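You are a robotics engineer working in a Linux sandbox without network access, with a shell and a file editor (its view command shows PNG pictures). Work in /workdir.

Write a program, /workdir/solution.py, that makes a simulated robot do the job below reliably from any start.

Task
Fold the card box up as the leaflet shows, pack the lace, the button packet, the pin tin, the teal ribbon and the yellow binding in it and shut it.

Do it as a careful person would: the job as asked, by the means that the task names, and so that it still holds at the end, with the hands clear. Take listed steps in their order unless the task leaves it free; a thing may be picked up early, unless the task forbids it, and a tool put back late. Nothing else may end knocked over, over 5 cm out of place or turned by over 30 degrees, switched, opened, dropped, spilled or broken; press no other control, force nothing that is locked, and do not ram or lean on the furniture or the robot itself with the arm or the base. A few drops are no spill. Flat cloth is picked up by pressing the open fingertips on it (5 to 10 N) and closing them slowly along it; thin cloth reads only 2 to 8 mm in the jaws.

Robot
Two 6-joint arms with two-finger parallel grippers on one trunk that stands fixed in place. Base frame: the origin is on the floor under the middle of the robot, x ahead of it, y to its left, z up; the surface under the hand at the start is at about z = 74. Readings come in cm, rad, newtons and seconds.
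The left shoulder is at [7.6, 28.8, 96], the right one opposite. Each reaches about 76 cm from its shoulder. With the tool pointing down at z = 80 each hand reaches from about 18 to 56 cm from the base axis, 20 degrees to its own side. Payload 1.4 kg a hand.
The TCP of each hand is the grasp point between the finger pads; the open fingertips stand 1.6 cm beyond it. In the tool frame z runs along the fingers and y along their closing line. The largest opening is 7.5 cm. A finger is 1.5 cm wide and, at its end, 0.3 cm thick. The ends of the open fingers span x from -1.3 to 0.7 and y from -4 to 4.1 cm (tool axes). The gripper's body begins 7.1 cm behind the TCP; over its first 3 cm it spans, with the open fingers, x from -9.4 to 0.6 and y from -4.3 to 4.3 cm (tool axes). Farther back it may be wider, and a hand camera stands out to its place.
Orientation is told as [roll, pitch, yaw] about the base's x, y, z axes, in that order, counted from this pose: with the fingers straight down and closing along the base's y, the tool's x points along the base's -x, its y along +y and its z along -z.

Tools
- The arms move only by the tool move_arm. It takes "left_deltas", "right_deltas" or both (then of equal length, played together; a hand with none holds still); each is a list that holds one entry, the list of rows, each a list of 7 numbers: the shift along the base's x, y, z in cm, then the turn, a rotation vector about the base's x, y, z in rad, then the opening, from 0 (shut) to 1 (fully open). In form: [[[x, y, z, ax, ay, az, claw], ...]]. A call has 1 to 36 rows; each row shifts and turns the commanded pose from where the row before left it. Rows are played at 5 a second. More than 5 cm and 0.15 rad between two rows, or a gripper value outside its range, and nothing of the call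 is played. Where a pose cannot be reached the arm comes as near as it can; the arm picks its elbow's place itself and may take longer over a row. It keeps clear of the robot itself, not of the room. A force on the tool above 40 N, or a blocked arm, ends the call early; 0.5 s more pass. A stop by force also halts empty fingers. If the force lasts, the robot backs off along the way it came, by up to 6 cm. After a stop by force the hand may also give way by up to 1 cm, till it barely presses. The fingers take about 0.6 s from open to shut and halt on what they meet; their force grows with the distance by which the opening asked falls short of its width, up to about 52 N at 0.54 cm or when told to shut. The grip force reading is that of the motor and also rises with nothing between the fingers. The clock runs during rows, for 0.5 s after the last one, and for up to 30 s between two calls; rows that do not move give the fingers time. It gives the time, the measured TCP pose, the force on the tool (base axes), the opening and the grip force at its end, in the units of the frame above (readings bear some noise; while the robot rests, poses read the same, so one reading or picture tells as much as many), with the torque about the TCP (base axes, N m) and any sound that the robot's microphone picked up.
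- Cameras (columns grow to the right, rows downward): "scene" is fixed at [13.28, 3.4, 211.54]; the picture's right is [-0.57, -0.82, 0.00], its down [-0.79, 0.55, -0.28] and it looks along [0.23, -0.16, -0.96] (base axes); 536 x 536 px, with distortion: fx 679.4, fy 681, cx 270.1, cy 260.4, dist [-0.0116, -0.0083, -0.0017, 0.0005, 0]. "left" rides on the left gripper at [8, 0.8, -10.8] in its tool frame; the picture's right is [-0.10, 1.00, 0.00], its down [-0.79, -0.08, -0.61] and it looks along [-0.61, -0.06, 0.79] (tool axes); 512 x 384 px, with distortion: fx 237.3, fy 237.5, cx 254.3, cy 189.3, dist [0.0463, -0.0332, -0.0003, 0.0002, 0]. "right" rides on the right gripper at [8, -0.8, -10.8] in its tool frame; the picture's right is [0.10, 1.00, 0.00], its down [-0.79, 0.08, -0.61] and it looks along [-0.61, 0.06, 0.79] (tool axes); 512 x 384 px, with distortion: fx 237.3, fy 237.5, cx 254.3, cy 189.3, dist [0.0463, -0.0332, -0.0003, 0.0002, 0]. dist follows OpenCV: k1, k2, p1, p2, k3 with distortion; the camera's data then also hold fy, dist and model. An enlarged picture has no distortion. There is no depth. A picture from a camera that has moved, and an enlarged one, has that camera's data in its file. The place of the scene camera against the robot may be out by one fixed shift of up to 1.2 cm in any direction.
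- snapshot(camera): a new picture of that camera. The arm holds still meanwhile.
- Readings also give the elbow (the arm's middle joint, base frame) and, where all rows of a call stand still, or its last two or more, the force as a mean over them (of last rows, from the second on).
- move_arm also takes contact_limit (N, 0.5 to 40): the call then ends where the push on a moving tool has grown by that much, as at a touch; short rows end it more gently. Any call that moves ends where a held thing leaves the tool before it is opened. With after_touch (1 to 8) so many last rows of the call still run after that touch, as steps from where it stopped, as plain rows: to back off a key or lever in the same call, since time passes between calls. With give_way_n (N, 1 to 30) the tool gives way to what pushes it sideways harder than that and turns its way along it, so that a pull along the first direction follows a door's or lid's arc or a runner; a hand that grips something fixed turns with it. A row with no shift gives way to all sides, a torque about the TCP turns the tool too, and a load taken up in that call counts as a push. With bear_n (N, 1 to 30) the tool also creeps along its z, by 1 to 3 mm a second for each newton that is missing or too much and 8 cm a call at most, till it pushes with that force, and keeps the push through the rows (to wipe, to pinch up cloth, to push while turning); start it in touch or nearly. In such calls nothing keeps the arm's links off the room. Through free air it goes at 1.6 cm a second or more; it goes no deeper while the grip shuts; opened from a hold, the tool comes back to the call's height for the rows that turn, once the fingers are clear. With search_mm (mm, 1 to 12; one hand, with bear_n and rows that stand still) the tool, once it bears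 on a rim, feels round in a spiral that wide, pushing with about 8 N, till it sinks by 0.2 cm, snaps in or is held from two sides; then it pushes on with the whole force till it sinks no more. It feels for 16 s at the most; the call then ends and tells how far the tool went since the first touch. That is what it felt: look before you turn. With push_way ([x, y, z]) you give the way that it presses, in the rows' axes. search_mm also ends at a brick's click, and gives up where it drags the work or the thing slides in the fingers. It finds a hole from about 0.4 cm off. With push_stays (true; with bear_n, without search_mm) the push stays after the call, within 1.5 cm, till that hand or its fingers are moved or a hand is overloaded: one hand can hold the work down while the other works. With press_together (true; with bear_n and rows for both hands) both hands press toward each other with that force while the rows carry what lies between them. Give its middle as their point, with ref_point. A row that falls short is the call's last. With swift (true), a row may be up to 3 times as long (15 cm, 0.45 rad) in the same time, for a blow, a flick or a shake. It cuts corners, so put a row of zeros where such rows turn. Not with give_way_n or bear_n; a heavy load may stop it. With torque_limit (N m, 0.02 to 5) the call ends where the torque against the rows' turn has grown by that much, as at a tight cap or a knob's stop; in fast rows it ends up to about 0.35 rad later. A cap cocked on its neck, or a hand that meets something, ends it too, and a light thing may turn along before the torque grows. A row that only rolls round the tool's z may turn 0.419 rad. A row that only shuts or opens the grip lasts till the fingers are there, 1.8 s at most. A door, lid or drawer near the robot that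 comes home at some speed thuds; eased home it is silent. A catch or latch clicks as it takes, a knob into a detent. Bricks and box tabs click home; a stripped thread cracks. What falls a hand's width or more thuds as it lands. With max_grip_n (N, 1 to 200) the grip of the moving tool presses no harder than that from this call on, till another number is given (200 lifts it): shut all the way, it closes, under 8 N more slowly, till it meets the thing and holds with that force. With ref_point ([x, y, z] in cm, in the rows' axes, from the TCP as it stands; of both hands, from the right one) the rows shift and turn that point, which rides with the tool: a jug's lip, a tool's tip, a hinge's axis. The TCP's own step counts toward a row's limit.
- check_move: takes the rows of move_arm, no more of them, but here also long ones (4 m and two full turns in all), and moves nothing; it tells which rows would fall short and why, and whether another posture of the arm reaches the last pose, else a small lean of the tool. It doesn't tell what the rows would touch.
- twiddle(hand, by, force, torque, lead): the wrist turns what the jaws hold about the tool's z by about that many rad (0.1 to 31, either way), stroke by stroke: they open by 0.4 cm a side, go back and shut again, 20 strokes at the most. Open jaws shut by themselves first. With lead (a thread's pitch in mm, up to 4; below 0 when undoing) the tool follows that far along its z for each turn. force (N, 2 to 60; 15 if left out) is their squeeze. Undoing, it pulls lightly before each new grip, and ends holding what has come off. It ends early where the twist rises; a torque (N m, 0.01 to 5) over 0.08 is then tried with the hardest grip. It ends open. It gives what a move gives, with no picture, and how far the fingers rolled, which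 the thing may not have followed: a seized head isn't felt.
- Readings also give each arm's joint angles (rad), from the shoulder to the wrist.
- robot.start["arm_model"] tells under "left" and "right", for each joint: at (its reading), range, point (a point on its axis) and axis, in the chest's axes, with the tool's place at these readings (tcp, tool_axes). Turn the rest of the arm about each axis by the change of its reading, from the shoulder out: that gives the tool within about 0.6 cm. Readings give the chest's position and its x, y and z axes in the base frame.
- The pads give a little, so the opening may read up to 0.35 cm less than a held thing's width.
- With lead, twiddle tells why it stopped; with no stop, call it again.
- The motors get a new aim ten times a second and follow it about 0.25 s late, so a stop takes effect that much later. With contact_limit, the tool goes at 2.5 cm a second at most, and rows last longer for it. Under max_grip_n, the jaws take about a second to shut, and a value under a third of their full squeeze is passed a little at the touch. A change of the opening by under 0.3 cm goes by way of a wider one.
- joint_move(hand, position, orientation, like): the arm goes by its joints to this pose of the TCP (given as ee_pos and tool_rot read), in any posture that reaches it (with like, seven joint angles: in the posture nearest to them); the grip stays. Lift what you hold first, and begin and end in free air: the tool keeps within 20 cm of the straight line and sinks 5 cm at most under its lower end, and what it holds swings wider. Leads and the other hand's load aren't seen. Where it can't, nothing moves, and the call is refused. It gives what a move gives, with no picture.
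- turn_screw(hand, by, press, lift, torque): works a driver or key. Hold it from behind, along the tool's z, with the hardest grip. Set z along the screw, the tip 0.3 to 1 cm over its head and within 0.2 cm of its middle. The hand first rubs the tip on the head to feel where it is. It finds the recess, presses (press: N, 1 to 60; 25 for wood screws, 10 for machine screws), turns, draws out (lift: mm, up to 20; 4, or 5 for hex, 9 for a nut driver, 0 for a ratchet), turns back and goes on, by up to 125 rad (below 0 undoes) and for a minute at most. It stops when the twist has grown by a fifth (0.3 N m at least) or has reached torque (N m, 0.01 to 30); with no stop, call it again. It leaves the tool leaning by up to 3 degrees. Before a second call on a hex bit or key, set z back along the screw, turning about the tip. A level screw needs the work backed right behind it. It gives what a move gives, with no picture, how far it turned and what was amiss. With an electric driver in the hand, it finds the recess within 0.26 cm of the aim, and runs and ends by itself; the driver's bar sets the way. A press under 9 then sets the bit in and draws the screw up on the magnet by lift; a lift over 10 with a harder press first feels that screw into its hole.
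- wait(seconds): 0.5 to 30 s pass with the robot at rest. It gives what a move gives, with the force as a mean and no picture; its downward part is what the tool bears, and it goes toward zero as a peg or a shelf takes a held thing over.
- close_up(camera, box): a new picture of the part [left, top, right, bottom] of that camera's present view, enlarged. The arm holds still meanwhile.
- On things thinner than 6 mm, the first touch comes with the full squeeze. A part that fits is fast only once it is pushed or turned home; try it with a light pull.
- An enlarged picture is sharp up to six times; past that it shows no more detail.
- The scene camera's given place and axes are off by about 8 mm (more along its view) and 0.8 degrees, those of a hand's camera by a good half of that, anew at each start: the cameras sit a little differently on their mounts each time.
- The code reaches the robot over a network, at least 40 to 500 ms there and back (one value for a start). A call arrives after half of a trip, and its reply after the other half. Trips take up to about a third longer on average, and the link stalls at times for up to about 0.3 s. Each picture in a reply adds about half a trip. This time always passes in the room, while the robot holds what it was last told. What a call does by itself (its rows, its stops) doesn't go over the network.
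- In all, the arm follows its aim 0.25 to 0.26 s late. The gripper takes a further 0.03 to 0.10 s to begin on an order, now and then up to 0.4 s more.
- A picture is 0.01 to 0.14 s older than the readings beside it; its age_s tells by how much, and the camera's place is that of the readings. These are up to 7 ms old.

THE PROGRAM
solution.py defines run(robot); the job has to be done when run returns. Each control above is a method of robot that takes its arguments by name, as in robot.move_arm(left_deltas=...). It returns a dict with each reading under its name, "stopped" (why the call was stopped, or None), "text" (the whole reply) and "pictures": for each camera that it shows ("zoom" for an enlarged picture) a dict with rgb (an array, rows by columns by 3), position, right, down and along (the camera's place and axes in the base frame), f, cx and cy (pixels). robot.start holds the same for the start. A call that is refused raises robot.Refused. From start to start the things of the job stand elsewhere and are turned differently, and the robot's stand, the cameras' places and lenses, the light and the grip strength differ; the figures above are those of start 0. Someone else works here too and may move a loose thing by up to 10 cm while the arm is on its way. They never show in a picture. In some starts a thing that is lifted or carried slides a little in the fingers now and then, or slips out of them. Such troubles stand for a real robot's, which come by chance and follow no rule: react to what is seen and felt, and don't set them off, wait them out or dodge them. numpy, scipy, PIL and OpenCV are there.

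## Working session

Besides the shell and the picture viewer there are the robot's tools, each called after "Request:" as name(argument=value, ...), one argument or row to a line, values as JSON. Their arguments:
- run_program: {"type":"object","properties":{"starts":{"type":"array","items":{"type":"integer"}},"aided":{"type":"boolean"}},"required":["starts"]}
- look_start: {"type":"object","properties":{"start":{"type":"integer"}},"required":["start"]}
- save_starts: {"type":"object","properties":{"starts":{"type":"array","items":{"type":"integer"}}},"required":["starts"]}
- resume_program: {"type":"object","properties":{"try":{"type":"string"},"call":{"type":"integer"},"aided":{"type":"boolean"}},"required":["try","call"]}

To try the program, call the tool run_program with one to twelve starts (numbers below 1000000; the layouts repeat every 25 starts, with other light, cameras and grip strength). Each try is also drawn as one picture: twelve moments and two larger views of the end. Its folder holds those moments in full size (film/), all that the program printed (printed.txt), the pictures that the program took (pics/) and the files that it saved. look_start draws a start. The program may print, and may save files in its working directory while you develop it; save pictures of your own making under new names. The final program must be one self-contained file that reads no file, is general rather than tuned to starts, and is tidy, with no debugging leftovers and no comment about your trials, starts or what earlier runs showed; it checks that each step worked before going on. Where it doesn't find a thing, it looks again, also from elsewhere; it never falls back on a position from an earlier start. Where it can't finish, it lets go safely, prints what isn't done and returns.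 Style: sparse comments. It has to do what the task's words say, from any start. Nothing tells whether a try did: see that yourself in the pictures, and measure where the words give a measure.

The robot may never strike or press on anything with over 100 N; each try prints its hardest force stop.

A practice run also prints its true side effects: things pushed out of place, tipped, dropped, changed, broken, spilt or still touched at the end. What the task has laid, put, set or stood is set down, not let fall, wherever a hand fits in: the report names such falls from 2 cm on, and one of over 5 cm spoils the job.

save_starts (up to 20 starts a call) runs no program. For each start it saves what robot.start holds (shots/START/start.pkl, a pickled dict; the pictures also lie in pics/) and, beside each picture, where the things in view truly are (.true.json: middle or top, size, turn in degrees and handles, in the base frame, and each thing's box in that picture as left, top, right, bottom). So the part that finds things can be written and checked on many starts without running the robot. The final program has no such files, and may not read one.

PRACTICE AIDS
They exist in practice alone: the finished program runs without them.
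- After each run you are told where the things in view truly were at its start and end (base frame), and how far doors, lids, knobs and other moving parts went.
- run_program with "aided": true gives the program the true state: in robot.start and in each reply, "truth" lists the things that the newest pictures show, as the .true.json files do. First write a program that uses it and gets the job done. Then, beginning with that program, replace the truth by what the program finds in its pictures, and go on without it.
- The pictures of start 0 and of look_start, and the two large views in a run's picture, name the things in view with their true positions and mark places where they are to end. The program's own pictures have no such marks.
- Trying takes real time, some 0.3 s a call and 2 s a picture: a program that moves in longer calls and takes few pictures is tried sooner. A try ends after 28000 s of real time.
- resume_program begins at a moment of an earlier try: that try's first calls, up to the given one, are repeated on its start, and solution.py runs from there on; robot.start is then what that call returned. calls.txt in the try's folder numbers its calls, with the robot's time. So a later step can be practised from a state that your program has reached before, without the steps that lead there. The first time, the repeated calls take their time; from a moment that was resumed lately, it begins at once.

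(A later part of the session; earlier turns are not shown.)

```bash
cd /workdir && cat src/g_job.py src/z_dev.py dev/cfg.py dev/mk.sh dev/lock.py; ls dev
```

```text
EARS = ('far back ear', 'near back ear', 'near front ear', 'far front ear')


def let_go(rig):
    """Opens whatever grips the card, and lifts hands that are still down."""
    for arm in sorted(rig.arms, key=lambda arm: arm.holding):
        if arm.sent.w < 0.1 < arm.width:
            rig.send(arm, [arm.order(arm.pose.opened(arm.width + 2))], snap=True, hold=2)
    for arm in 2 * sorted(rig.arms, key=lambda arm: arm.holding):
        low = TABLE + 7 - arm.pose.at(finger_points(arm.width))[:, 2].min()
        if arm.holding or low > 1 or norm(arm.sent.p - arm.reading.p) > 1.5:
            rig.let_up(arm, max(2, low))


def prepare(place):
    """Finds everything, clears the working area, slides the blank into it, and calibrates the arms there."""
    rig, slides, waiting = place.rig, 0, list(place.rig.arms)
    place.find_blank(True)
    place.find_items(SLOTS)
    if any(in_the_way(item, place) for item in place.items.values()):
        for arm in rig.arms:
            x, y = min(42, place.box.origin[0]), place.box.origin[1] + 6 - 10 * arm.sign
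            place.calibrate(arm, [(x, y, camera, 0, 15, False) for camera in (65, -65)])
        place.pictures()
        place.find_items(SLOTS)
    mark('found', place)
    for _ in range(24):
        goal, crowding = home_of(place), [name for name, item in place.items.items() if in_the_way(item, place)]
        try:
            if crowding:
                Packer(place).set_aside(crowding[0])
                place.look()
                mark('cleared ' + crowding[0], place)
            elif max(norm(place.box.origin - goal.origin) / 1.2, abs(place.box.yaw) / 3.5) > (1 if slides < 4 else 2.2):
                slides += 1
                Hands(place).slide(goal)
                place.box = goal
                place.find_blank()
                mark('slid', place)
            elif waiting:
                arm, slides = waiting[0], 4
                stances = (((2, -4), 0, 0, 0, True), ((-2, 4), 85, 0, 12, False), ((5, 0), -85, 0, 15, True),
                           ((0, 12 - 14 * arm.sign), -45, -80, 35, False), ((4, 9 - 12 * arm.sign), 30, 70, 25, True))
                if place.calibrate(arm, [(*place.box.at(*spot)[:2], *rest) for spot, *rest in stances]):
                    waiting.remove(arm)
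            else:
                place.look()
                return mark('calibrated', place)
        except Trouble as trouble:
            log('TROUBLE', trouble)
            let_go(rig)
            place.find_blank(True)
        place.find_items(SLOTS)
    raise Trouble('the blank cannot be brought into place')


def next_step(place, tries):
    """The first step that is not yet done: its method, its subject, the angles it should leave, and other panels it may move."""
    box, a, tray, lid = place.box, place.box.angle, Tray(place), Lid(place)
    locked = place.tabs >= 2 and a['front'] > 75
    if not locked:
        for wall in SIDES if a['near wall'] > 15 > a['far wall'] else SIDES[::-1]:
            ears = [ear for ear in EARS if ear[0] == wall[0]]
            if a[wall] < 55 and max(a[ear] for ear in ears) < 50:
                return tray.wall, wall, {wall: 84}, ears
        for wall in SIDES:
            if a[wall] < ((86, 80, 74, -99) if a['front'] > 28 else (70, 62, -99, -99))[tries['stand_wall', wall]] and a['inner'] < 50:
                return tray.stand_wall, wall, {wall: 85}, []
        for ear in EARS:
            if a[ear] < 68:
                return tray.fold_ear, ear, {ear: 84}, []
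        if a['front'] < 28:
            return tray.raise_front, 'front', {'front': 45}, []
        return tray.roll_front, 'front', {'front': 52, 'inner': 100}, []
    if a['back'] + a['lid'] > 173:
        return None
    if a['back'] < 22 and max(a[name] for name in LID_FLAPS) < 36:
        for ear in EARS[:2]:
            if a[ear] < (85, 78, -99)[tries['fold_ear', ear]]:
                return tray.fold_ear, ear, {ear: 88}, []
        return lid.raise_back, 'back', {'back': 37, 'lid': 4}, []
    if a['back'] + a['lid'] < 140:
        for name, least, rest in (('near wing', 72, 84), ('far wing', 72, 84), ('flap', 36, 55)):
            if a[name] < least:
                return lid.fold_flap if name == 'flap' else lid.fold_wing, name, {name: rest}, []
        place.find_items(SLOTS)
        for name in SLOTS:
            if name not in place.items:
                raise Trouble('the %s is not found' % name)
            if not packed(place.items[name], box, 0 if place.shuts else 0.9):
                return Packer(place).pack, name, {}, []
    return lid.shut, 'lid', {'back': 88, 'lid': 92, 'flap': 87, 'near wing': 88, 'far wing': 88}, []


def work(place):
    counts, stuck = collections.defaultdict(collections.Counter), False
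    while step := next_step(place, tries := counts[sum(a > 28 for a in place.box.angle.values())]):
        method, subject, expected, loose = step
        box, goal = place.box, home_of(place)
        off = max(norm(box.origin - goal.origin) / 2.5, abs(box.yaw - goal.yaw) / 5.5)
        if off > (0.3 if stuck else 1) and box.angle['lid'] < 70 and tries['move', 'box'] < 4:
            method, subject, expected, loose = Packer(place).move, 'box', {}, []
        key, stuck = (method.__name__, subject), False
        place.retries = tries[key]
        tries[key] += 1
        if tries[key] > (7 if subject in SLOTS else DEV.get('tries', 4)) and subject != 'box':
            raise Trouble('%s %s does not succeed' % key)
        DEV['watch'] = [*expected, *loose]
        try:
            if felt := method(subject):
                box.angle.update(felt)
                expected = {}
            if subject == 'box':
                place.box = Box(goal.origin, goal.yaw, box.angle)
        except Trouble as trouble:
            log('TROUBLE', trouble)
            expected, loose, stuck = {}, [*expected, *loose], True
        let_go(place.rig)
        place.look(expected, loose)
        mark('%s %s' % key, place)


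def run(robot):
    place = start_place(robot)
    try:
        if not DEV.get('base'):
            prepare(place)
        work(place)
        log('DONE')
    except Trouble as trouble:
        log('GIVEN UP', trouble)
        let_go(place.rig)
        print('Not done:', trouble)


np.set_printoptions(precision=2, suppress=True, linewidth=220)
def log(*a):
    with open('log.txt', 'a') as f:
        print(*a, file=f)
TRUE={'left side':'near wall','right side':'far wall','left front ear':'near front ear','right front ear':'far front ear','left back ear':'near back ear','right back ear':'far back ear','front wall':'front','wall top':'top','inner wall':'inner','back wall':'back','lid':'lid','left lid wing':'near wing','right lid wing':'far wing','lid flap':'flap'}
ABBR={'near wall':'nW','far wall':'fW','near front ear':'nF','far front ear':'fF','near back ear':'nB','far back ear':'fB','front':'F','top':'T','inner':'I','back':'B','lid':'L','near wing':'nw','far wing':'fw','flap':'fl'}
DEV={'rig':None,'true':None,'watch':[], 'seen':set()}
def truth_in(r):
    b=DEV['true']; DEV['seen']=set(); DEV.setdefault('fresh',set())
    for t in r.get('truth',[]):
        if t['name']=='card box':
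            if b is None: b=DEV['true']=Box([0,0,74],0)
            b.origin=vec(t['centre'][0],t['centre'][1],74); b.yaw=t['yaw']; DEV['tilt']=(t.get('tilt'),t['centre'][2])
    T={t['name']:t for t in r.get('truth',[])}
    for k,v in TRUE.items():
        if 'card box '+k in T and b is not None:
            DEV.setdefault('raw',{})[v]=T['card box '+k]['now']; DEV['seen'].add(v)
    if b is not None:
        b.angle.update(DEV.get('raw',{})); b.angle['inner']=DEV.get('raw',{}).get('inner',0)+DEV.get('raw',{}).get('top',0); b.angle['top']=0
        if 'top' not in DEV['seen']: DEV['seen'].discard('inner')
    DEV.setdefault('things',{}).update({k:v for k,v in T.items() if not k.startswith('card')})
def tstate(names=None):
    b=DEV['true']
    if b is None: return ''
    return '(%.1f %.1f %.0f%s) '%(*b.origin[:2],b.yaw,' tilt%s'%(DEV['tilt'],) if DEV['tilt'][0] else '')+' '.join('%s%.0f%s'%(ABBR[n],b.angle[n],'' if n in DEV['seen']|DEV['fresh'] else '?') for n in ABBR if (n in names if names else abs(b.angle[n])>1))+(' T%.0f'%DEV['raw'].get('top',0) if names and 'inner' in names and 'raw' in DEV else '')
def trace(arm,point,tag='  .'):
    b=DEV['true']
    if b is not None and DEV.get('verbose',1): log(tag,arm.name[0],'tip',b.local(arm.pose.at(point)),'F',arm.felt(np.asarray(point,float))@b.R,'w%.2f lag%.2f %.1f'%(arm.width,np.abs(arm.lag()).max(),norm(arm.sent.p-arm.reading.p)),tstate(DEV['watch']))
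_note=Rig.note
def note2(self,reply):
    if 'pictures' not in reply or not reply['pictures']: DEV['fresh']=set()
    truth_in(reply); DEV['fresh']|=DEV['seen']; DEV['calls']=DEV.get('calls',0)+1
    notes=[l for l in reply['text'].split('\n') if not l.startswith(('clock','left_','right_','chest')) and 'allow a turn' not in l and 'stops so far' not in l and 'picture' not in l and 'times; it has' not in l and l not in ('taken','')]
    if notes: log('NOTE',[n[:170] for n in notes])
    return _note(self,reply)
Rig.note=note2
import pickle,glob,time,os,copy
def describe(b,names=None): return '(%.1f %.1f %.0f) '%(*b.origin[:2],b.yaw)+' '.join('%s%.0f'%(ABBR[n],b.angle[n]) for n in ABBR if abs(b.angle[n])>2.5)
def mark(tag,place):
    n=DEV.get('calls',0)+DEV.get('base',0); rig=place.rig; b=DEV['true']; e=place.eyes
    log('== %s | call %d t%.0f cpu%.0f'%(tag,n,rig.reply['clock'],time.process_time()),tstate() if b else describe(place.box))
    st={'arms':[(vars(a.sent),a.error) for a in rig.arms],'true':b and vars(b),'reply':{k:v for k,v in rig.reply.items() if k!='pictures'},'things':DEV.get('things'),
        'box':vars(place.box),'items':{k:(i.p,i.yaw) for k,i in place.items.items()},'edge':place.edge,'tabs':place.tabs,'mounts':e.mounts,'colour':e.colour,
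        'overview':e.overview if not os.path.exists('overview.pkl') else None,'model':rig.robot.start['arm_model']}
    if st['overview'] is not None: pickle.dump(st['overview'],open('overview.pkl','wb')); st['overview']=None
    pickle.dump(st,open('state%d.pkl'%n,'wb'))
    if DEV.get('until') and tag.startswith(DEV['until']):
        DEV['times']=DEV.get('times',1)-1
        if DEV['times']<=0: raise Trouble('dev halt')
def start_place(robot):
    run=DEV.get('run')
    if run:
        d=glob.glob('/workdir/runs/%s'%run)[0]; S=pickle.load(open('%s/state%d.pkl'%(d,DEV['base']),'rb'))
        for k,v in S['reply'].items(): robot.start.setdefault(k,v)
        robot.start['arm_model']=S['model']; robot.start['pictures']={'scene':pickle.load(open(d+'/overview.pkl','rb'))}
    place=Workplace(robot); rig=DEV['rig']=place.rig; DEV['place']=place; truth_in(robot.start)
    if run:
        for a,(s,e) in zip(rig.arms,S['arms']): a.sent=Pose(**s); a.error=e
        if S['true']: DEV['true']=Box([0,0,74],0); vars(DEV['true']).update(S['true']); DEV['tilt']=(0,0)
        DEV['things']=S['things']; vars(place.box).update(S['box']); place.items={k:Item(k,*v) for k,v in S['items'].items()}
        place.edge,place.tabs,place.eyes.mounts,place.eyes.colour=S['edge'],S['tabs'],S['mounts'],S['colour']
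        place.box.angle.update(DEV.get('preset',{})); place.look(); mark('resumed',place)
    return place
def looked(place,views,box,loose):
    b=DEV['true']; m=misfit(views,box); k=DEV['looks']=DEV.get('looks',0)+1
    if not DEV.get('dry'):
        pickle.dump({'views':[dict(source=v.source,pose=vars(v.pose),free=np.packbits(v.free>0),sum=v.checksum,colour=place.eyes.colour[v.source[0]]) for v in views],
                     'guess':vars(place.box),'loose':loose,'box':vars(box),'true':b and copy.deepcopy(vars(b)),'fresh':set(DEV['fresh']),'things':copy.deepcopy(DEV.get('things'))},open('look%d.pkl'%k,'wb'))
    if b is None: log('   look%d mis %.2f'%(k,m),describe(box)); return box
    off={n:box.angle[n]-b.angle[n] for n in ABBR if n in DEV['fresh'] and abs(box.angle[n]-b.angle[n])>4.5}
    log('   look%d mis %.2f off %s %.1f'%(k,m,(box.origin-b.origin)[:2],box.yaw-b.yaw),' '.join('%s%+.0f'%(ABBR[n],d) for n,d in off.items()))
    if DEV.get('truth'):
        for n in off:
            if abs(off[n])>8: box.angle[n]=b.angle[n]
    return box
def seen(place,item,view=None,guess=None):
    if view is not None:
        k=DEV['sights']=DEV.get('sights',0)+1
        pickle.dump({'views':[dict(source=v.source,pose=vars(v.pose),free=np.packbits(v.free>0),sum=v.checksum,colour=place.eyes.colour[v.source[0]]) for v in [view]],
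                     'guess':vars(guess),'item':item and vars(item),'box':vars(place.box),'true':DEV['true'] and copy.deepcopy(vars(DEV['true'])),'things':copy.deepcopy(DEV.get('things'))},open('sight%d.pkl'%k,'wb'))
    b=DEV['true']; t=item and DEV.get('things',{}).get(item.name)
    if t and b: log('   seen',item.name,place.box.local(item.p)[:2]-b.local(vec(*t['centre']))[:2],'' if item.round else '%.0f'%wrap(item.yaw-t['yaw'],180))
    elif not item: log('   not seen')
def hovered(place,view,lowered,found,item):
    img=np.clip(view.rgb*(0.6+0.4*view.free[...,None]),0,255).astype('u1')[...,::-1].copy()
    for o,(R,t) in zip(OUTLINES,found.frames().values()):
        P=o@R.T+t
        if ((P-view.pose.p)@view.pose.R[:,2]).min()>1: cv2.polylines(img,[np.round(view.project(P)*16).astype('i4')],True,(255,255,0),1,cv2.LINE_AA,4)
    cv2.polylines(img,[np.round(lowered.project(item.points(heights=[1.8]))*16).astype('i4')],True,(255,0,255),1,cv2.LINE_AA,4)
    k=DEV['hovers']=DEV.get('hovers',0)+1
    pickle.dump({'views':[dict(source=v.source,pose=vars(v.pose),free=np.packbits(v.free>0),sum=v.checksum,colour=place.eyes.colour[v.source[0]]) for v in [view]],'low':vars(lowered.pose),'guess':vars(place.box),'box':vars(found),'item':vars(item)},open('hover%d.pkl'%k,'wb')); cv2.imwrite('hover%d.png'%k,img)
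_develop=Eyes.develop
def develop2(self,name,picture):
    v=_develop(self,name,picture); v.checksum=int(picture['rgb'][::7,::7].sum()); return v
Eyes.develop=develop2
DEV.update(truth=False,tries=3)
#!/bin/bash
cd /workdir; cat src/[a-y]_*.py src/z_dev.py "$@" > solution.py; python3 -m py_compile solution.py
def run(robot):
    place=start_place(robot); DEV['watch']=['front','inner']
    Tray(place).roll_front('front'); let_go(place.rig); mark('lock',place)
c1.py
cal1.py
cfg.py
coll.py
coll2.py
coll3.py
dry.py
e1.py
e2.py
e3.py
e4.py
e5.py
e6.py
e7.py
e8.py
e9.py
ed.py
ev.py
evi.py
evl.py
evs.py
f1.py
f2.py
g1.py
g2.py
g3.py
g4.py
g5.py
g6.py
g7.py
geo.py
h1.py
h2.py
hov.py
ik.py
k1.py
last.sh
leaf.py
lock.py
logs.sh
mk.sh
off.py
old
peek.py
pinch.py
r1.py
r2.py
rect.py
see0.py
servo.py
sheet.py
slots.py
step.sh
stiff.py
sum.sh
top.py
vl.py
vs.py
w1.py
w2.py
w3.py
x_core.py
x_dev.py
```

```bash
cd /workdir && cat src/a_arm.py
```

```text
import collections
import copy
import itertools
import re

import cv2
import numpy as np
from scipy.spatial.transform import Rotation

X, Y, Z = np.eye(3)
DOWN = np.diag([-1.0, 1.0, -1.0])
OPEN = 7.5
JOINT_STIFFNESS = np.array([8000.0, 8000, 8000, 1000, 1000, 1000])  # N cm per rad
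rad, deg, norm = np.radians, np.degrees, np.linalg.norm


class Trouble(Exception):
    pass


def vec(*a):
    return np.array(a, float)


def unit(v):
    return np.asarray(v, float) / norm(v)


def sin(a):
    return np.sin(rad(a))


def cos(a):
    return np.cos(rad(a))


def wrap(a, period=360):
    return (a + period / 2) % period - period / 2


def rot(v):
    return cv2.Rodrigues(np.asarray(v, float))[0]


def turn(axis, angle):
    return rot(np.asarray(axis, float) * rad(angle))


def rotvec(R):
    return Rotation.from_matrix(R).as_rotvec()


def heading(a):
    return cos(a) * X + sin(a) * Y


def bearing(v):
    return deg(np.arctan2(v[1], v[0]))


def attitude(camera, toward=0.0, lean=0.0):
    """Fingers down, the camera on the side `camera`, the wrist then leaned over to the side `toward`."""
    return turn(np.cross(Z, heading(toward)), lean) @ turn(Z, camera - 180) @ DOWN


class Pose:
    """TCP place, tool axes and the opening in cm."""

    def __init__(self, p, R, w=0.0):
        self.p, self.R, self.w = np.asarray(p, float), R, w

    @classmethod
    def placing(cls, point, at, R, w=0.0):
        return cls(at - R @ point, R, w)

    def at(self, point):
        return self.p + np.asarray(point, float) @ self.R.T

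    def shifted(self, d):
        return Pose(self.p + d, self.R, self.w)

    def opened(self, w):
        return Pose(self.p, self.R, w)

    def toward(self, other, t):
        return Pose(self.p + t * (other.p - self.p), rot(t * rotvec(other.R @ self.R.T)) @ self.R,
                    self.w + t * (other.w - self.w))


def finger_points(w, depths=(0.0, 1.5, 3.0)):
    """Corners of both fingers' cross sections at these distances from their ends, in the tool frame."""
    return np.array([(x, s * (w / 2 + y), 1.6 - d) for d in depths for s in (-1, 1)
                     for x in (0.6, -0.5 - d) for y in (0, 0.3 + 0.34 * d)])


def finger_section(R, height, w=0.0):
    """The fingers' level cross section this high above their ends, as offsets from the TCP."""
    low, high = finger_points(w, [0]) @ R.T, finger_points(w, [1]) @ R.T
    return low + (high - low) * ((1.6 * R[2, 2] + height - low[:, 2]) / (high - low)[:, 2])[:, None]


def hand_bulk(pose):
    """Spheres round the hand: centres and radii."""
    y = pose.w / 2
    half = [(0, y, 0.5, 1), (-1.6, y, -3.1, 1.2), (-3.9, y, -3.7, 1), (-5, 2.4, -10.1, 1.7), (-8.3, 2.4, -7.3, 1.7), (-1.1, 2.6, -7.9, 1.7)]
    balls = np.array(half + [(x, -y, z, r) for x, y, z, r in half] +
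                     [(-4.6, 0, -8, 3), (-8, 0, -10.2, 1.6), (-4.8, 0, -15, 2.7), (0.4, 0, -11.6, 1.6), (4, 0, -12, 1), (8.1, 0, -11.9, 1.8)])
    return pose.at(balls[:, :3]), balls[:, 3]


class Arm:
    def __init__(self, name, start):
        self.name, self.sign = name, 1.0 if name == 'right' else -1.0
        model, chest = start['arm_model'][name], np.array(start['chest position'])
        self.live = [0, 1, 3, 4, 5, 6]
        self.home, self.limits = np.array(model['at'])[self.live], np.array(model['range'])[self.live]
        self.points = np.array(model['point'])[self.live] + chest
        self.axes = np.array([unit(model['axis'][i]) for i in self.live])
        self.tcp = np.array(model['tcp']) + chest
        self.tool = Rotation.from_matrix(np.array(model['tool_axes']).T).as_matrix()
        tcp, _, pts, _ = self.forward(np.zeros(6))
        self.foot = vec(*pts[0, :2], pts[1, 2])
        self.offset, self.upper = pts[1, 0] - pts[0, 0], pts[2, 2] - pts[1, 2]
        fore = pts[3] - pts[2]
        self.fore, self.crank = norm(fore[::2]), np.arctan2(-fore[0], fore[2])
        self.wrist = pts[4, 2] - pts[3, 2]
        self.hand = vec(tcp[0] - pts[5, 0], 0, abs(tcp[1] - pts[0, 1]))
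        self.error = np.zeros(6)  # true joint angles less their readings
        self.holding = self.adrift = False
        self.read(start)
        self.sent = self.reading

    def read(self, reply):
        R = Rotation.from_euler('xyz', reply[self.name + '_tool_rot']).as_matrix() @ DOWN
        self.reading = Pose(reply[self.name + '_ee_pos'], R, reply[self.name + '_gripper_width'])
        self.q = self.inverse(self.reading)[0]
        self.width = self.reading.w

    def forward(self, q):
        R, t, pts, axes = np.eye(3), np.zeros(3), [], []
        for p, a, d in zip(self.points, self.axes, q - self.home):
            pts.append(R @ p + t)
            axes.append(R @ a)
            S = rot(a * d)
            t, R = t + R @ (p - S @ p), R @ S
        return R @ self.tcp + t, R @ self.tool, np.array(pts), np.array(axes)

    def inverse(self, pose):
        """Joint angles for a pose, and how far (about cm) it is from the arm's limits."""
        z = pose.R[:, 2]
        w = pose.p - pose.R @ self.hand - self.foot
        azimuth = np.arctan2(w[1], w[0])
        out = vec(np.cos(azimuth), np.sin(azimuth), 0)
        pitch = np.arctan2(z @ out, z[2]) % (2 * np.pi)
        r, up = w @ out - self.offset - self.wrist * np.sin(pitch), w[2] - self.wrist * np.cos(pitch)
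        d, a, b = np.hypot(r, up), self.upper, self.fore
        bend = np.arccos(np.clip((d * d - a * a - b * b) / (2 * a * b), -1, 1))
        q2, q3 = np.arctan2(r, up) - np.arctan2(b * np.sin(bend), a + b * np.cos(bend)), bend + self.crank
        x0 = np.cos(pitch) * out - np.sin(pitch) * Z
        swing = np.arccos(np.clip(self.sign * (z[1] * out[0] - z[0] * out[1]), -1, 1))
        roll = self.sign * np.arctan2(-x0 @ pose.R[:, 1], x0 @ pose.R[:, 0])
        q = vec(self.sign * azimuth, q2, q3, pitch - q2 - q3, swing, roll)
        return q, min(a + b - d, self.margin(q))

    def margin(self, q):
        return 20 * np.minimum(q - self.limits[:, 0], self.limits[:, 1] - q).min()

    def body_room(self, pose):
        centres, radii = hand_bulk(pose)
        plate = norm(np.maximum(0, centres[:, ::2] - (15, 85)), axis=1)
        shoulder = np.hypot(norm(centres[:, :2] - self.foot[:2], axis=1) - 7.5, np.maximum(0, centres[:, 2] - 103))
        return 0.7 + (np.minimum(plate, shoulder) - radii).min()

    def slack(self, pose):
        """How far (about cm) the pose is from the arm's limits and from the robot's body."""
        q, slack = self.inverse(pose)
        return min(slack, self.margin(q - self.error), self.body_room(pose))

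    def ease(self, step):
        """The slack of a step (pose, point, force), and of the order for it."""
        slack = self.slack(step[0])
        if slack > 0 and np.any(step[2]):
            order = self.pushing(*step)
            return min(slack, 0.5 + self.inverse(order)[1], self.body_room(order))
        return slack

    def posed(self, q, w):
        return Pose(*self.forward(q)[:2], w)

    @property
    def pose(self):
        return self.posed(self.q + self.error, self.width)

    def give(self, pose, force, point):
        """How far the soft joints yield while this point of the tool exerts the force."""
        _, _, pts, axes = self.forward(self.inverse(pose)[0])
        return np.cross(axes, pose.at(point) - pts) @ force / JOINT_STIFFNESS

    def lag(self):
        return self.inverse(self.sent)[0] - self.q

    def felt(self, point):
        """The force that this point of the tool exerts, judged by the joints' lag."""
        p, R, pts, axes = self.forward(self.q)
        root = np.sqrt(JOINT_STIFFNESS)
        return np.linalg.lstsq(np.cross(axes, p + R @ point - pts) / root[:, None], self.lag() * root, rcond=None)[0]

    def order(self, pose, give=0.0):
        """The command that brings the hand to the pose; one too far ahead would count as a blocked arm."""
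        q = self.inverse(pose)[0] - self.error
        if np.any(give):
            here, ahead = self.posed(q, 0), self.posed(q + give, 0)
            q = q + give / max(1, np.abs(give).max() / 0.3, norm(ahead.p - here.p) / 10.3,
                               norm(rotvec(ahead.R @ here.R.T)) / 0.37)
        return self.posed(q, pose.w)

    def step_to(self, order):
        row = [*(order.p - self.sent.p), *rotvec(order.R @ self.sent.R.T), np.clip(order.w / OPEN, 0, 1)]
        self.sent = order
        return [float(a) for a in row]

    def pushing(self, pose, point, force):
        """The order that makes this point of the tool exert the force at the pose."""
        return self.order(pose, self.give(pose, force, point))

    def bulk(self, pose):
        """Spheres round the hand, wrist and forearm."""
        _, _, pts, axes = self.forward(self.inverse(pose)[0])
        centres, radii = hand_bulk(pose)
        out = axes[4] * np.sign(axes[4] @ (pts[4] - pts[3]))
        wrist = [pts[4] + 2.8 * out, pts[4], 0.7 * (pts[4] - 4 * out) + 0.3 * pts[3]]
        return np.vstack([centres, wrist, np.linspace(pts[3], pts[2], 5)]), np.r_[radii, 3.6, 2.7, 3.7, 5.2, 3.9, 3.5, 4.2, 6]

    def shapes(self, eye):
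        """Point sets whose hulls cover the arm in a picture taken from the eye."""
        pose, joints = self.pose, self.forward(self.q)[2]
        centres, radii = self.bulk(pose)
        ball = np.array([unit(p) for p in itertools.product((-1, 0, 1), repeat=3) if any(p)])
        fingers = pose.at(np.vstack([finger_points(pose.w + 0.2, (-0.2, 3, 6.8)), finger_points(pose.w - 0.3, (0, 8.7))]))
        shapes = [fingers[side * (fingers - pose.p) @ pose.R[:, 1] > -0.2] for side in (-1, 1)]
        shapes.append(pose.at(list(itertools.product((-9.6, 0.8), (-4.6, 4.6), (-6.9, -12)))))
        if norm(eye - centres[17]) > 5:
            links = ((centres[17], 2, centres[15], 2), (pose.at((-4.6, 0, -10)), 5, joints[4], 6), (joints[4], 6, joints[3], 6),
                     (joints[3], 5.5, joints[2], 6.5), (joints[2], 6.5, joints[1], 6.5), (joints[1], 7.5, self.foot - 10 * Z, 7.5))
            shapes += [np.vstack([a + r * ball, b + s * ball]) for a, r, b, s in links]
        return shapes

    def sweep(self, steps):
        """The bulk at each step (pose, point, force), both where the hand is and where it is told to be."""
        bulks = [self.bulk(p) for pose, point, force in steps for p in (pose, self.order(pose), self.pushing(pose, point, force))]
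        return np.vstack([b[0] for b in bulks]), np.concatenate([b[1] for b in bulks])


def gap(a, b):
    return (norm(a[0][:, None] - b[0], axis=2) - a[1][:, None] - b[1]).min()


class Rig:
    def __init__(self, robot):
        self.robot, self.reply, self.safe, self.clicks = robot, robot.start, 83.0, 0
        self.left, self.right = self.arms = Arm('left', robot.start), Arm('right', robot.start)

    def other(self, arm):
        return self.left if arm is self.right else self.right

    def note(self, reply):
        self.clicks += sum(line.count('click') for line in reply['text'].splitlines() if line.startswith('heard'))
        if 'left_ee_pos' in reply:
            self.reply = reply
            for arm in self.arms:
                arm.read(reply)
        return reply

    def play(self, paths, step=2.0, swing=0.12, hold=0, snap=False, **options):
        """Plays straight lines through each arm's orders; False if the robot stopped or fell short."""
        rows, last = [], [arm.sent for arm in paths]
        for goals in zip(*paths.values()):
            n = max(1, *(int(np.ceil(max(norm(b.p - a.p) / step, norm(rotvec(b.R @ a.R.T)) / swing))) for a, b in zip(last, goals)))
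            rows += [[a.opened(b.w if snap else a.w).toward(b, (k + 1) / n) for a, b in zip(last, goals)] for k in range(n)]
            last = goals
        rows += [last] * hold
        for i in range(0, len(rows), 36):
            deltas = {arm.name + '_deltas': [[arm.step_to(row[k]) for row in rows[i:i + 36]]] for k, arm in enumerate(paths)}
            reply = self.note(self.robot.move_arm(**deltas, **options))
            if reply['stopped']:
                for arm in self.arms:
                    arm.sent, arm.adrift = arm.reading.opened(arm.sent.w), True
                return False
            if short := re.search(r'as far as the arm can: row (\d+)', reply['text']):
                for arm, order in zip(paths, rows[i + int(short[1]) - 1]):
                    arm.sent, arm.adrift = order, True
                return False
        return True

    def find_aim(self, arm):
        """A call that ended early leaves the robot's aim unknown; in free air, a move to where the hand stands sets it."""
        if arm.adrift and not arm.holding:
            here, read = arm.reading.opened(arm.sent.w), {key: list(map(float, self.reply[arm.name + '_' + key])) for key in ('ee_pos', 'tool_rot', 'joint angles')}
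            log('adrift', arm.name, arm.sent.p - here.p, deg(arm.lag()))
            try:
                self.note(self.robot.joint_move(hand=arm.name, position=read['ee_pos'], orientation=read['tool_rot'], like=read['joint angles']))
            except self.robot.Refused as e:
                log('refused', e)
            arm.sent, arm.adrift = here, False

    def send(self, arm, orders, **options):
        return self.play({arm: orders}, **options)

    def go(self, arm, *poses, **options):
        return self.send(arm, [arm.order(p) for p in poses], **options)

    def route(self, arm, goal, height, margin=1.5):
        """Poses that lead to the goal at the height or above and round the other arm, or None."""
        def above(pose):
            for lean in (0, 8, 16, 24, 0):
                high = Pose(pose.p, turn(np.cross(Z, heading(bearing(arm.foot - pose.p))), lean) @ pose.R, pose.w)
                high = high.shifted(Z * max(0, height - high.at(finger_points(pose.w))[:, 2].min()))
                if high.p[2] < pose.p[2] + 2 or arm.slack(high) > 1:
                    break
            return high

        def leg(a, b):
            return [above(arm.posed(q, goal.w)) for q in np.linspace(a, b, int(np.abs(b - a).max() / 0.15) + 2)[1:]]
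        other = self.other(arm)
        taken = other.bulk(other.pose), other.bulk(other.sent)
        here = arm.pose.opened(arm.sent.w)

        def room(pose):
            bulk = arm.bulk(pose)
            return min(gap(bulk, taken[0]), gap(bulk, taken[1]), arm.slack(pose) + 1)
        need = min(margin, room(here) - 0.2, room(goal) - 0.2)
        qa, qb = arm.inverse(above(here))[0], arm.inverse(above(goal))[0]
        random = np.random.default_rng(0)
        for spread in np.linspace(0, 1, 120):
            via = qa + (qb - qa) * (0.5 + random.choice((-0.5, 0.5), 6) * (spread > 0) * random.random(6) ** 0.5)
            via += spread * random.normal((-0.2, 0, 0, 0, 0, 0), (0.3, 0.3, 0.3, 0.3, 0.2, 0.5))
            way = leg(qa, via) + leg(via, qb)
            if all(room(pose) > need for pose in way[:-1]):
                return [above(here), *way, goal]

    def travel(self, arm, goal, height, room=5.0):
        """Brings the hand to the goal; the other arm makes way unless it holds something."""
        other = self.other(arm)
        if not other.holding and gap(arm.bulk(goal), other.bulk(other.pose)) < room:
            self.park(other)
        for attempt in range(3):
            if arm.adrift:
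                self.let_up(arm, 1)
            way = self.route(arm, goal, height, 2.5 + attempt) or self.route(arm, goal, height, 1.2)
            if (way is None or attempt) and not other.holding:
                self.park(other)
                way = self.route(arm, goal, height, 2.5)
            if way and self.go(arm, *way, step=4.5, swing=0.14, snap=True):
                return
        raise Trouble('the %s hand cannot get where it is needed' % arm.name)

    def park(self, arm):
        goal = Pose(vec(27, -34 * arm.sign, max(94, self.safe + 2)), attitude(180 + 10 * arm.sign), arm.sent.w)
        if way := self.route(arm, goal, self.safe, 2.5) or self.route(arm, goal, self.safe, 1.0):
            self.go(arm, *way, step=4.5, swing=0.14)

    def squeeze(self, arm, force):
        self.send(arm, [arm.sent.opened(0)], max_grip_n=force)
        self.send(arm, [arm.sent], hold=1)

    def settle(self, arm, pose, rounds=2):
        """Takes up the joints' friction, so that the hand truly stands at the pose."""
        for _ in range(rounds):
            if norm(arm.pose.p - pose.p) < 0.15:
                break
            self.send(arm, [arm.order(pose, 0.8 * arm.lag())])

    def descend(self, arm, pose, heights):
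        """Comes down over the pose, making up for what the hand trails sideways; gives the pose to aim at from there on."""
        aim = pose
        for height in heights:
            self.go(arm, aim.shifted(height * Z), step=2.5, snap=True)
            aim = aim.shifted(0.8 * (pose.p - arm.pose.p) * (1, 1, 0))
        return aim

    def touch(self, arm, pose, point, depth=1.8):
        """Lowers the hand until it bears lightly on what lies under the point; gives the pose there."""
        self.go(arm, pose.shifted(0.5 * Z), step=1.0)
        for down in np.arange(0.3, depth, 0.45):
            before = arm.pose.at(point)[2]
            self.go(arm, pose.shifted(-down * Z), step=0.4)
            if before - arm.pose.at(point)[2] < 0.15:
                break
        return arm.pose.opened(pose.w)

    def bear(self, arm, pose, point, force, **options):
        return self.send(arm, [arm.pushing(pose, point, force)], step=0.8, swing=0.05, **options)

    def let_up(self, arm, by=3.0):
        if arm.adrift:
            by = max(by, min(5, self.safe - arm.pose.p[2]))
        here, arm.holding = arm.pose.opened(arm.sent.w), False
        self.go(arm, here.shifted(0.5 * Z), here.shifted(by * Z), step=2.0, swing=0.08)
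        self.find_aim(arm)

    def follow(self, arm, steps, gain=0.5, limit=25):
        """Leads the hand through (pose, point, expected force), making up for what it falls behind.
        False if it is stopped, or has to push harder than the limit."""
        extra = np.zeros(6)
        for pose, point, force in steps:
            give = arm.give(pose, force, point)
            if not self.send(arm, [arm.order(pose, give + extra)], step=1.0, swing=0.06):
                return False
            trace(arm, point)
            if norm(arm.felt(point)) > limit:
                return False
            extra += gain * (arm.lag() - give - extra)
        return True
```

```bash
cd /workdir && cat src/c_work.py src/f_pack.py
```

```text
LID_FLAPS = ('near wing', 'far wing', 'flap')
LOCKED = {'front': 90, 'inner': 180, 'near wall': 89, 'far wall': 89, 'near front ear': 90, 'far front ear': 90}


def lowest(R, y=0.0):
    """The corner of a fingertip that comes lowest."""
    return vec(0.55 * np.clip(-R[2, 0] / 0.1, -1, 1), y, 1.6)


def hand_points(pose):
    body = list(itertools.product(np.linspace(-9.4, 0.6, 6), (-4.3, -2, 0, 2, 4.3), [-7]))
    return pose.at(np.vstack([finger_points(pose.w, np.arange(0, 8, 0.7)), body]))


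class Workplace:
    """What is known of the box, the items and the table, and the ways to look at them."""

    def __init__(self, robot):
        self.rig = Rig(robot)
        self.eyes = Eyes(self.rig)
        self.box, self.items, self.edge, self.views = Box((44, -6), 0), {}, 33.0, []
        self.tabs = self.retries = self.shuts = 0

    def vantage(self, arm, taken, variant):
        """A pose whose camera overlooks the box, and that hides little of it from the scene camera."""
        box, options = self.box, []
        corners, eye = box.corners()[::2], vec(*self.eyes.overview['position'])
        rays = (eye - corners) / norm(eye - corners, axis=1)[:, None]
        target = box.at(0, 10, 4) if arm is self.rig.left and box.angle['lid'] < 60 else box.at(0, 0, 2)
        for side, steep, distance in itertools.product(-arm.sign * np.arange(60, 166, 15), (36, 44, 52, 60), (40, 46, 53)):
            R = attitude(side, side, 62 - steep)
            pose = Pose.placing(vec(8, 0, -10.8), target + distance * (cos(steep) * heading(side) + sin(steep) * Z), R, OPEN * (self.tabs >= 2))
            slack = arm.slack(pose)
            if slack > 2 and box.clearance(hand_points(pose)) > 5:
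                centres, radii = bulk = arm.bulk(pose)
                blocked = (norm(np.cross(centres[:, None] - corners, rays), axis=2) < radii[:, None] + 1).any(0).mean()
                crowding = max(0, pose.p[0] - 41) / 4 + max(0, arm.sign * (pose.p[1] - target[1]) + 14) / 10
                options.append((min(slack, 5) / 5 + min(gap(bulk, taken) if taken else 8, 8) - 8 * blocked - crowding - distance / 20 - abs(steep - 52) / 25, pose))
        return sorted(options, key=lambda o: -o[0])[min(6 * variant, len(options) - 1)][1]

    def pictures(self, variant=0):
        """Takes the hands out of the way, and gives the views of all three cameras."""
        rig, box = self.rig, self.box
        rig.safe = max(TABLE + 8, box.corners()[:, 2].max() + 2.5)
        poses = {rig.right: self.vantage(rig.right, None, variant)}
        poses[rig.left] = self.vantage(rig.left, rig.right.bulk(poses[rig.right]), variant)
        for arm in sorted(poses, key=lambda arm: -gap(arm.bulk(poses[arm]), rig.other(arm).bulk(rig.other(arm).pose))):
            rig.travel(arm, poses[arm], rig.safe, 3)
        around = np.vstack([box.corners(), box.changed({'lid': -box.angle['lid'], 'front': -box.angle['front']}).corners()])
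        self.views = [self.eyes.zoom(around), self.eyes.view('left'), self.eyes.view('right')]
        return self.views

    def look(self, expected=None, loose=()):
        """Finds the box anew; `expected` are the angles that the last step should have left, `loose` other panels it may have moved."""
        known, loose, before = dict(LOCKED if self.tabs >= 2 else {}), [*(expected or {}), *loose], self.box
        if 'lid' not in loose and abs(before.angle['lid']) < 20:
            known['lid'] = 1.0 * (before.angle['back'] > 20)
        self.box = Box(before.origin, before.yaw, {**before.angle, **(expected or {}), **known})
        for variant in range(3):
            views = self.pictures(variant)
            box = fit_box(views, self.box, loose, [*known, *(name for name in LID_FLAPS if name not in loose)])
            for angle in (self.box.angle, {**before.angle, **known}):
                if misfit(views, box) > 0.1:
                    views[0] = self.eyes.view('scene')
                    guess = search(views, Box(before.origin, before.yaw, angle), before.yaw + np.arange(-45, 46, 5))
                    anew = fit_box(views, guess, [n for n, a in angle.items() if a > 20 or n in loose], known)
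                    box = anew if misfit(views, anew) < 0.75 * misfit(views, box) else box
            box = looked(self, views, box, loose)
            if misfit(views, box) <= 0.1:
                break
        self.box = box
        self.rig.safe = max(TABLE + 8, box.corners()[:, 2].max() + 2.5)

    def find_blank(self, lost=False):
        """Finds the flat blank and calibrates the cameras on it."""
        eyes = self.eyes
        for variant in range(3):
            if variant or lost:
                self.box = search([eyes.view(name) for name in eyes.mounts], Box(self.box.origin, 0), range(-180, 180, 4))
            views = self.pictures(variant)
            eyes.places.append(search(views[:1], self.box, self.box.yaw + np.arange(-12, 13, 2)))
            sighted = [eyes.sight(view, eyes.places[-1]) for view in views]
            log('sighted', sighted)
            if sum(sighted) >= 2:
                return self.review()
        raise Trouble('the flat blank is not found')

    def review(self):
        self.eyes.adjust()
        self.box = self.eyes.places[-1]
        for view in self.views:
            view.pose = self.eyes.camera(*view.source)
        self.edge = find_table_edge(self.views)

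    def bearings(self):
        """Where the scene camera sees the flat blank's corners, in its own axes."""
        view = self.eyes.view('scene')
        box = search([view], self.box, self.box.yaw + np.arange(-30, 31, 3))
        if fit := view.outline_fit(box):
            return ((box.corners() - fit[0].p) @ fit[0].R) @ view.pose.R.T * (1, 1, 0)

    def calibrate(self, arm, stances):
        """Looks at the blank from close by in several postures, and touches it in some; False if it was moved meanwhile."""
        rig, eyes = self.rig, self.eyes
        sightings, touches, before = len(eyes.sightings), len(eyes.touches), self.bearings()
        for x, y, camera, toward, lean, touch in stances:
            spot = vec(x, y, TABLE + THICK)
            home = bearing(arm.foot - spot)
            R = attitude(home + arm.sign * camera, home + arm.sign * toward, lean)
            pose = Pose.placing(lowest(R), spot, R)
            over = pose.shifted((5 if touch else 8) * Z)
            if min(arm.slack(pose), arm.slack(over)) > 1.5:
                rig.travel(arm, over, TABLE + 5)
                ok = eyes.sight(eyes.view(arm.name), eyes.places[-1])
                if ok and touch and eyes.places[-1].clearance(spot + heading(np.arange(0, 360, 90)[:, None]), above=0) < 0.2:
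                    at = rig.touch(arm, pose, lowest(R), 2.3)
                    log('   touch %.2f' % (at.at(lowest(R))[2] - 74.3), arm.felt(lowest(R)))
                    eyes.touches.append((arm, arm.q, lowest(R)))
                log('  cal', arm.name, ok, deg(arm.error), eyes.mounts[arm.name][:3])
        rig.travel(arm, self.vantage(arm, None, 0), rig.safe, 3)
        after = self.bearings()
        log('  stirred', None if before is None or after is None else norm(after - before, axis=1).max())
        if before is not None and after is not None and norm(after - before, axis=1).max() > 1.2:
            del eyes.sightings[sightings:], eyes.touches[touches:]
            eyes.adjust()
            self.find_blank(True)
            return False
        self.review()
        return True

    def find_items(self, names):
        """Finds these items anew, if need be by looking from other places; gives those not found."""
        rig, where = self.rig, within((self.edge, -63), (82, 63))
        views = [self.eyes.view('scene'), *self.views[1:]]
        for arm, x, y in ((None, 0, 0), (rig.left, 42, 46), (rig.right, 42, -46), (rig.left, 44, 18), (rig.right, 44, -18)):
            if arm:
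                home = bearing(arm.foot - (x, y, 0))
                rig.travel(arm, Pose(vec(x, y, max(100, rig.safe + 3)), attitude(home, home, 32), 0), rig.safe)
                views = [self.eyes.view('scene'), self.eyes.view(arm.name)]
            views = [view.past(self.box) for view in views]
            found = {name: item for name in names if (item := find_item(views, name, where))}
            self.items.update(found)
            names = [name for name in names if name not in found]
            if not names:
                break
        for name in names:
            self.items.pop(name, None)
        return names


SLOTS = {'lace': (-3.7, -2.9), 'button packet': (0, 4.2), 'pin tin': (4.2, -2.9), 'teal ribbon': (-5.35, 3.15), 'yellow binding': (5.35, 3.0)}
CROSSWISE = {'button packet': 90}


def packed(item, box, spare):
    u, v, _ = box.local(item.points()).T
    return max(np.abs(u).max() - 8.6, -7.0 - v.min(), v.max() - 8.7) < spare


class Packer(Hands):
    """Moves the items: out of the way, within reach, or into the box."""

    def pinch(self, p, side, lean, w=0.0):
        """The hand with its pads round this point of the table."""
        R = attitude(side, side, lean)
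        return Pose(vec(*(p - finger_section(R, 0.7).mean(0))[:2], p[2] + 0.2 - (R @ lowest(R))[2]), R, w)

    def slot(self, name, lean):
        return self.pinch(self.box.at(*SLOTS[name], THICK), self.box.yaw + 180, lean)

    def room(self, pose, name):
        points = np.vstack([hand_points(pose), pose.at((8.1, 0, -11.9)) - 2 * Z])
        return min([self.box.clearance(points)] + [item.distance(points) for item in self.place.items.values() if item.name != name])

    def grasp(self, item, leans, packing=False):
        """The best way to take the item: arm, camera side, lean, the width between the pads and the opening."""
        options = []
        for arm, lean in itertools.product(self.rig.arms, leans):
            home, reach = bearing(arm.foot - item.p), arm.slack(self.slot(item.name, lean).shifted(6 * Z)) if packing else 9
            turns = np.arange(0, 360, 180 if packing or item.size[0] > 6.5 else 90) + CROSSWISE.get(item.name, 0)
            if item.round:
                turns = np.arange(-90, 91, 22.5) + home - item.yaw
            for t, spare in itertools.product(turns, (2.4, 1.2)):
                width = item.size[int(t % 180 == 0)]
                pose = self.pinch(item.p, item.yaw + t, lean, min(OPEN, width + spare))
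                slack = min(arm.slack(pose), arm.slack(pose.shifted(5 * Z)), reach - 1)
                if slack > 1:
                    merit = min(slack, 3) + 4 * min(self.room(pose, item.name), 0.8) + spare - lean / 8 - width - abs(wrap(item.yaw + t - home)) / 90
                    options.append((merit - max(0, arm.sign * item.p[1]) / 5, arm, item.yaw + t, lean, width, pose.w))
        return max(options, key=lambda o: o[0])[1:] if options else None

    def sight(self, arm, item, over):
        """Looks at the item from the pose over it; None if it isn't there."""
        self.rig.travel(arm, over, self.height(arm.pose.p, over.p))
        view = self.place.eyes.view(arm.name)
        found = find_item([view], item.name, norm(PLAN - item.p, axis=2) < 14)
        seen(self.place, found, view, item)
        if found:
            self.place.items[item.name] = found
        return found

    def height(self, a, b):
        """How high the fingertips must go to pass over the box between these points."""
        corners = np.vstack([self.box.changed({'flap': flap - self.box.angle['flap']}).corners() for flap in (0, 50)])
        near = norm(corners[:, None, :2] - np.linspace(a, b, 15)[:, :2], axis=2).min(1) < 13
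        return max([TABLE + 2.3, *corners[near, 2]]) + 2.5

    def pick(self, item, leans, packing=False):
        """Takes the item and lifts it a little; gives the arm and the lean."""
        rig = self.rig
        for _ in range(3):
            if not (grasp := self.grasp(item, leans, packing)):
                return None
            arm, side, lean, width, w = grasp
            before, item = item, self.sight(arm, item, self.pinch(item.p, side, lean, OPEN).shifted(6.5 * Z))
            if item is None:
                return None
            swing = 0 if item.round else wrap(item.yaw - before.yaw, 180)
            pose = self.pinch(item.p + THICK * Z * (self.box.clearance(item.p, above=0) < 0.3), side + swing, lean, w)
            if norm(item.p - before.p) < 2 and abs(swing) < 20 and arm.slack(pose) > 0.3:
                pose = rig.descend(arm, pose, (4, 3))
                low = rig.touch(arm, pose.shifted(-0.2 * Z), lowest(pose.R), 1.4)
                trace(arm, lowest(pose.R), 'low')
                if low.p[2] < pose.p[2] + 0.8:
                    pose = pose.shifted((low.p[2] + 0.15 - pose.p[2]) * Z)
                    rig.go(arm, pose)
                    rig.squeeze(arm, 18)
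                    log('  picked', item.name, '%.2f of %.1f, level %.2f' % (arm.width, width, low.at(lowest(pose.R))[2] - TABLE))
                    if abs(arm.width - width + 0.1) < 0.55 and rig.go(arm, pose.shifted(1.5 * Z).opened(0), step=1.0):
                        return arm, lean
                    rig.go(arm, pose, snap=True, hold=2)
                rig.let_up(arm, 5)
                return None

    def over_slot(self, arm, name, pose):
        """Sees the box and the held item in one picture, and gives the pose that truly puts the item in its slot."""
        view, box, here, slot = self.place.eyes.view(arm.name), self.box, arm.pose, self.box.at(*SLOTS[name])
        lowered = view.changed(pose=view.pose.shifted(pose.p - here.p - THICK * Z))
        item = fit_item([lowered], Item(name, slot, box.yaw + CROSSWISE.get(name, 0)))
        found = fit_box([view], box, fixed=PANELS, moves=[dict(zip('xyz', 0.1 * unit(box.at(0, 0, 3) - view.pose.p))), {'z': 0.1}])
        slip = box.local(item.p)[0] - SLOTS[name][0]
        shift = (found.at(SLOTS[name][0] - slip + np.clip(slip, -0.7, 0.7), SLOTS[name][1]) - slot) * (1, 1, 0)
        log('  over slot: box', (found.origin - box.origin) @ box.R, '%.1f slip %.2f' % (found.yaw - box.yaw, slip), 'shift', shift @ box.R)
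        hovered(self.place, view, lowered, found, item)
        return pose.shifted(shift * (norm(shift) < 2.5))

    def put(self, arm, pose, name=None):
        """Carries the held item to the pose, or, if it is named, to its slot there, and sets it down."""
        rig, width, tip = self.rig, arm.width, lowest(pose.R)
        height = self.height(arm.pose.p, pose.p)
        if gap(arm.bulk(pose), rig.other(arm).bulk(rig.other(arm).pose)) < 8:
            rig.park(rig.other(arm))
        way = rig.route(arm, pose.shifted(self.box.R @ (-5 - SLOTS[name][0], 0, 5.8) if name else 4.5 * Z), height, 2.5)
        if way and rig.go(arm, *way, step=2.8, swing=0.1) and arm.width > width - 0.7:
            if name:
                pose = self.over_slot(arm, name, pose)
            for u, v in ((0, 0), (0.7, 0), (-0.7, 0), (0, 0.7), (0, -0.7), (0, 0)):  # it may come down on a neighbour's rim
                rig.go(arm, Pose(vec(*arm.pose.p[:2], pose.p[2] + 4.5), pose.R))
                low = rig.touch(arm, rig.descend(arm, pose.shifted(self.box.R @ (u, v, 0)), (3.6, 2.9, 2.3)), tip, 1.4)
                trace(arm, tip, 'put')
                if low.p[2] < pose.p[2] + 0.7:
                    break
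            rig.go(arm, low)
        elif arm.width > width - 0.7:
            log('  stopped', way is None, arm.width)
            here = arm.pose.opened(0)
            rig.go(arm, rig.touch(arm, here.shifted((TABLE + 0.2 - here.at(lowest(here.R))[2]) * Z), lowest(here.R), 1.4))
        else:
            log('  lost')
        rig.send(arm, [arm.sent.opened(max(1.0, arm.width + 0.85))], snap=True, hold=2)
        rig.let_up(arm, 6)

    def free_spot(self, arm, item, lean):
        """The hand's pose at the nearest free place for the item that the work does not need."""
        place, options = self.place, []
        views = [place.eyes.view('scene'), *place.views[1:]]
        bare = sum(cv2.blur(view.plan(view.table * view.free), (15, 15)) for view in views)
        bare = bare / np.maximum(0.5, sum(cv2.blur(view.plan(view.free), (15, 15)) for view in views))
        for p in PLAN[::4, ::4][(within((max(place.edge + 7, 28), -56), (56, 54)) & (bare > 0.8))[::4, ::4]]:
            there = Item(item.name, p, bearing(arm.foot - p))
            if all(norm(other.p - p) > 9.5 for other in place.items.values() if other.name != item.name) and not in_the_way(there, place, 1.5):
                pose = self.pinch(p, there.yaw, lean)
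                ease = min(arm.slack(pose), arm.slack(self.pinch(p, there.yaw, 15)), 4)
                if ease > 1.5:
                    options.append((3 * ease - norm(p - item.p), pose))
        if not options:
            raise Trouble('no free place for the ' + item.name)
        return max(options, key=lambda o: o[0])[1]

    def draw_near(self, item):
        """Presses two fingertips on an item that lies too far off to be gripped, and draws it toward the arm."""
        rig, arm = self.rig, min(self.rig.arms, key=lambda arm: norm(arm.foot - item.p))
        home = bearing(arm.foot - item.p)
        for lean in range(10, 51, 5):
            R = attitude(home, home, lean)
            if arm.slack(Pose.placing(lowest(R), item.p + 1.5 * Z, R)) > 1:
                break
        if item := self.sight(arm, item, Pose.placing(lowest(R), item.p + 7 * Z + 4 * heading(home), R, OPEN)):
            pose = Pose.placing(lowest(R), item.p + Item.HEIGHT * Z + 0.7 * heading(home), R, 2.0)
            others = [other.p for other in self.place.items.values() if other.name != item.name]
            pulls = [d * heading(home + a) for d in (5, 9, 13) for a in (-40, -20, 0, 20, 40)]

            def merit(pull):
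                line = np.linspace(item.p, item.p + pull, 5)[1:]
                room = min([self.box.clearance(line, above=0) - 5] + [norm(line - p, axis=1).min() - 7.5 for p in others])
                return 5 * min(room, 0.5) - max(44, norm((item.p + pull - arm.foot)[:2])) - norm(pull) / 10
            pull = max(pulls, key=merit)
            rig.go(arm, pose.shifted(2.5 * Z), snap=True)
            pose = rig.touch(arm, pose, lowest(R))
            rig.send(arm, [arm.pushing(pose.shifted(t * pull), lowest(R), 1.5 * t * unit(pull) - 4 * Z) for t in np.linspace(0, 1, 6)], step=1.0, swing=0.06)
            rig.let_up(arm, 5)
            self.place.items[item.name] = Item(item.name, item.p + pull, item.yaw)

    def set_aside(self, name):
        item, leans = self.place.items[name], (15, 25, 35, 45)
        if not (grasp := self.grasp(item, leans)):
            return self.draw_near(item)
        pose = self.free_spot(grasp[0], item, grasp[2])
        if held := self.pick(item, leans[leans.index(grasp[2]):][:1]):
            arm = held[0]
            self.put(arm, pose if arm is grasp[0] else self.pinch(self.place.items[name].p, bearing(arm.pose.R[:, 0]), held[1]))

    def move(self, _):
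        (self.drag if max(self.box.angle[wall] for wall in SIDES) > 55 else self.slide)(home_of(self.place))

    def pack(self, name):
        item, leans = self.place.items[name], (15, 22, 30, 37)
        if not self.grasp(item, leans, True):
            return self.set_aside(name)
        if held := self.pick(item, leans, True):
            self.put(held[0], self.slot(name, held[1]), name)


LID_HOME = Box((39, -9), 11)


def home_of(place):
    """Where the box is best worked on; flat, its near wall either overhangs the table's edge or lies well on the table."""
    if place.tabs >= 2:
        return LID_HOME
    if min(place.box.angle[wall] for wall in SIDES) > 55:
        return Box((38, -8), 0)
    return Box((min(38, place.edge + 11.5) if place.edge > 24.5 else max(38.5, place.edge + 16.3), -8), 0)


def in_the_way(item, place, margin=0.0):
    """Whether the item lies where the blank slides or the fingers work."""
    box, points, goal = place.box, item.points(), home_of(place)
    way = [Box(box.origin + t * (goal.origin - box.origin), box.yaw + t * (goal.yaw - box.yaw)) for t in (0.2, 0.4, 0.6, 0.8)]
    return (min(b.clearance(points, above=0) for b in (goal, LID_HOME)) < 5 + margin or
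            min(b.clearance(points, above=0) for b in way) < 0.7 + margin or box.clearance(points, above=0) < 3 * margin - 0.1)
```

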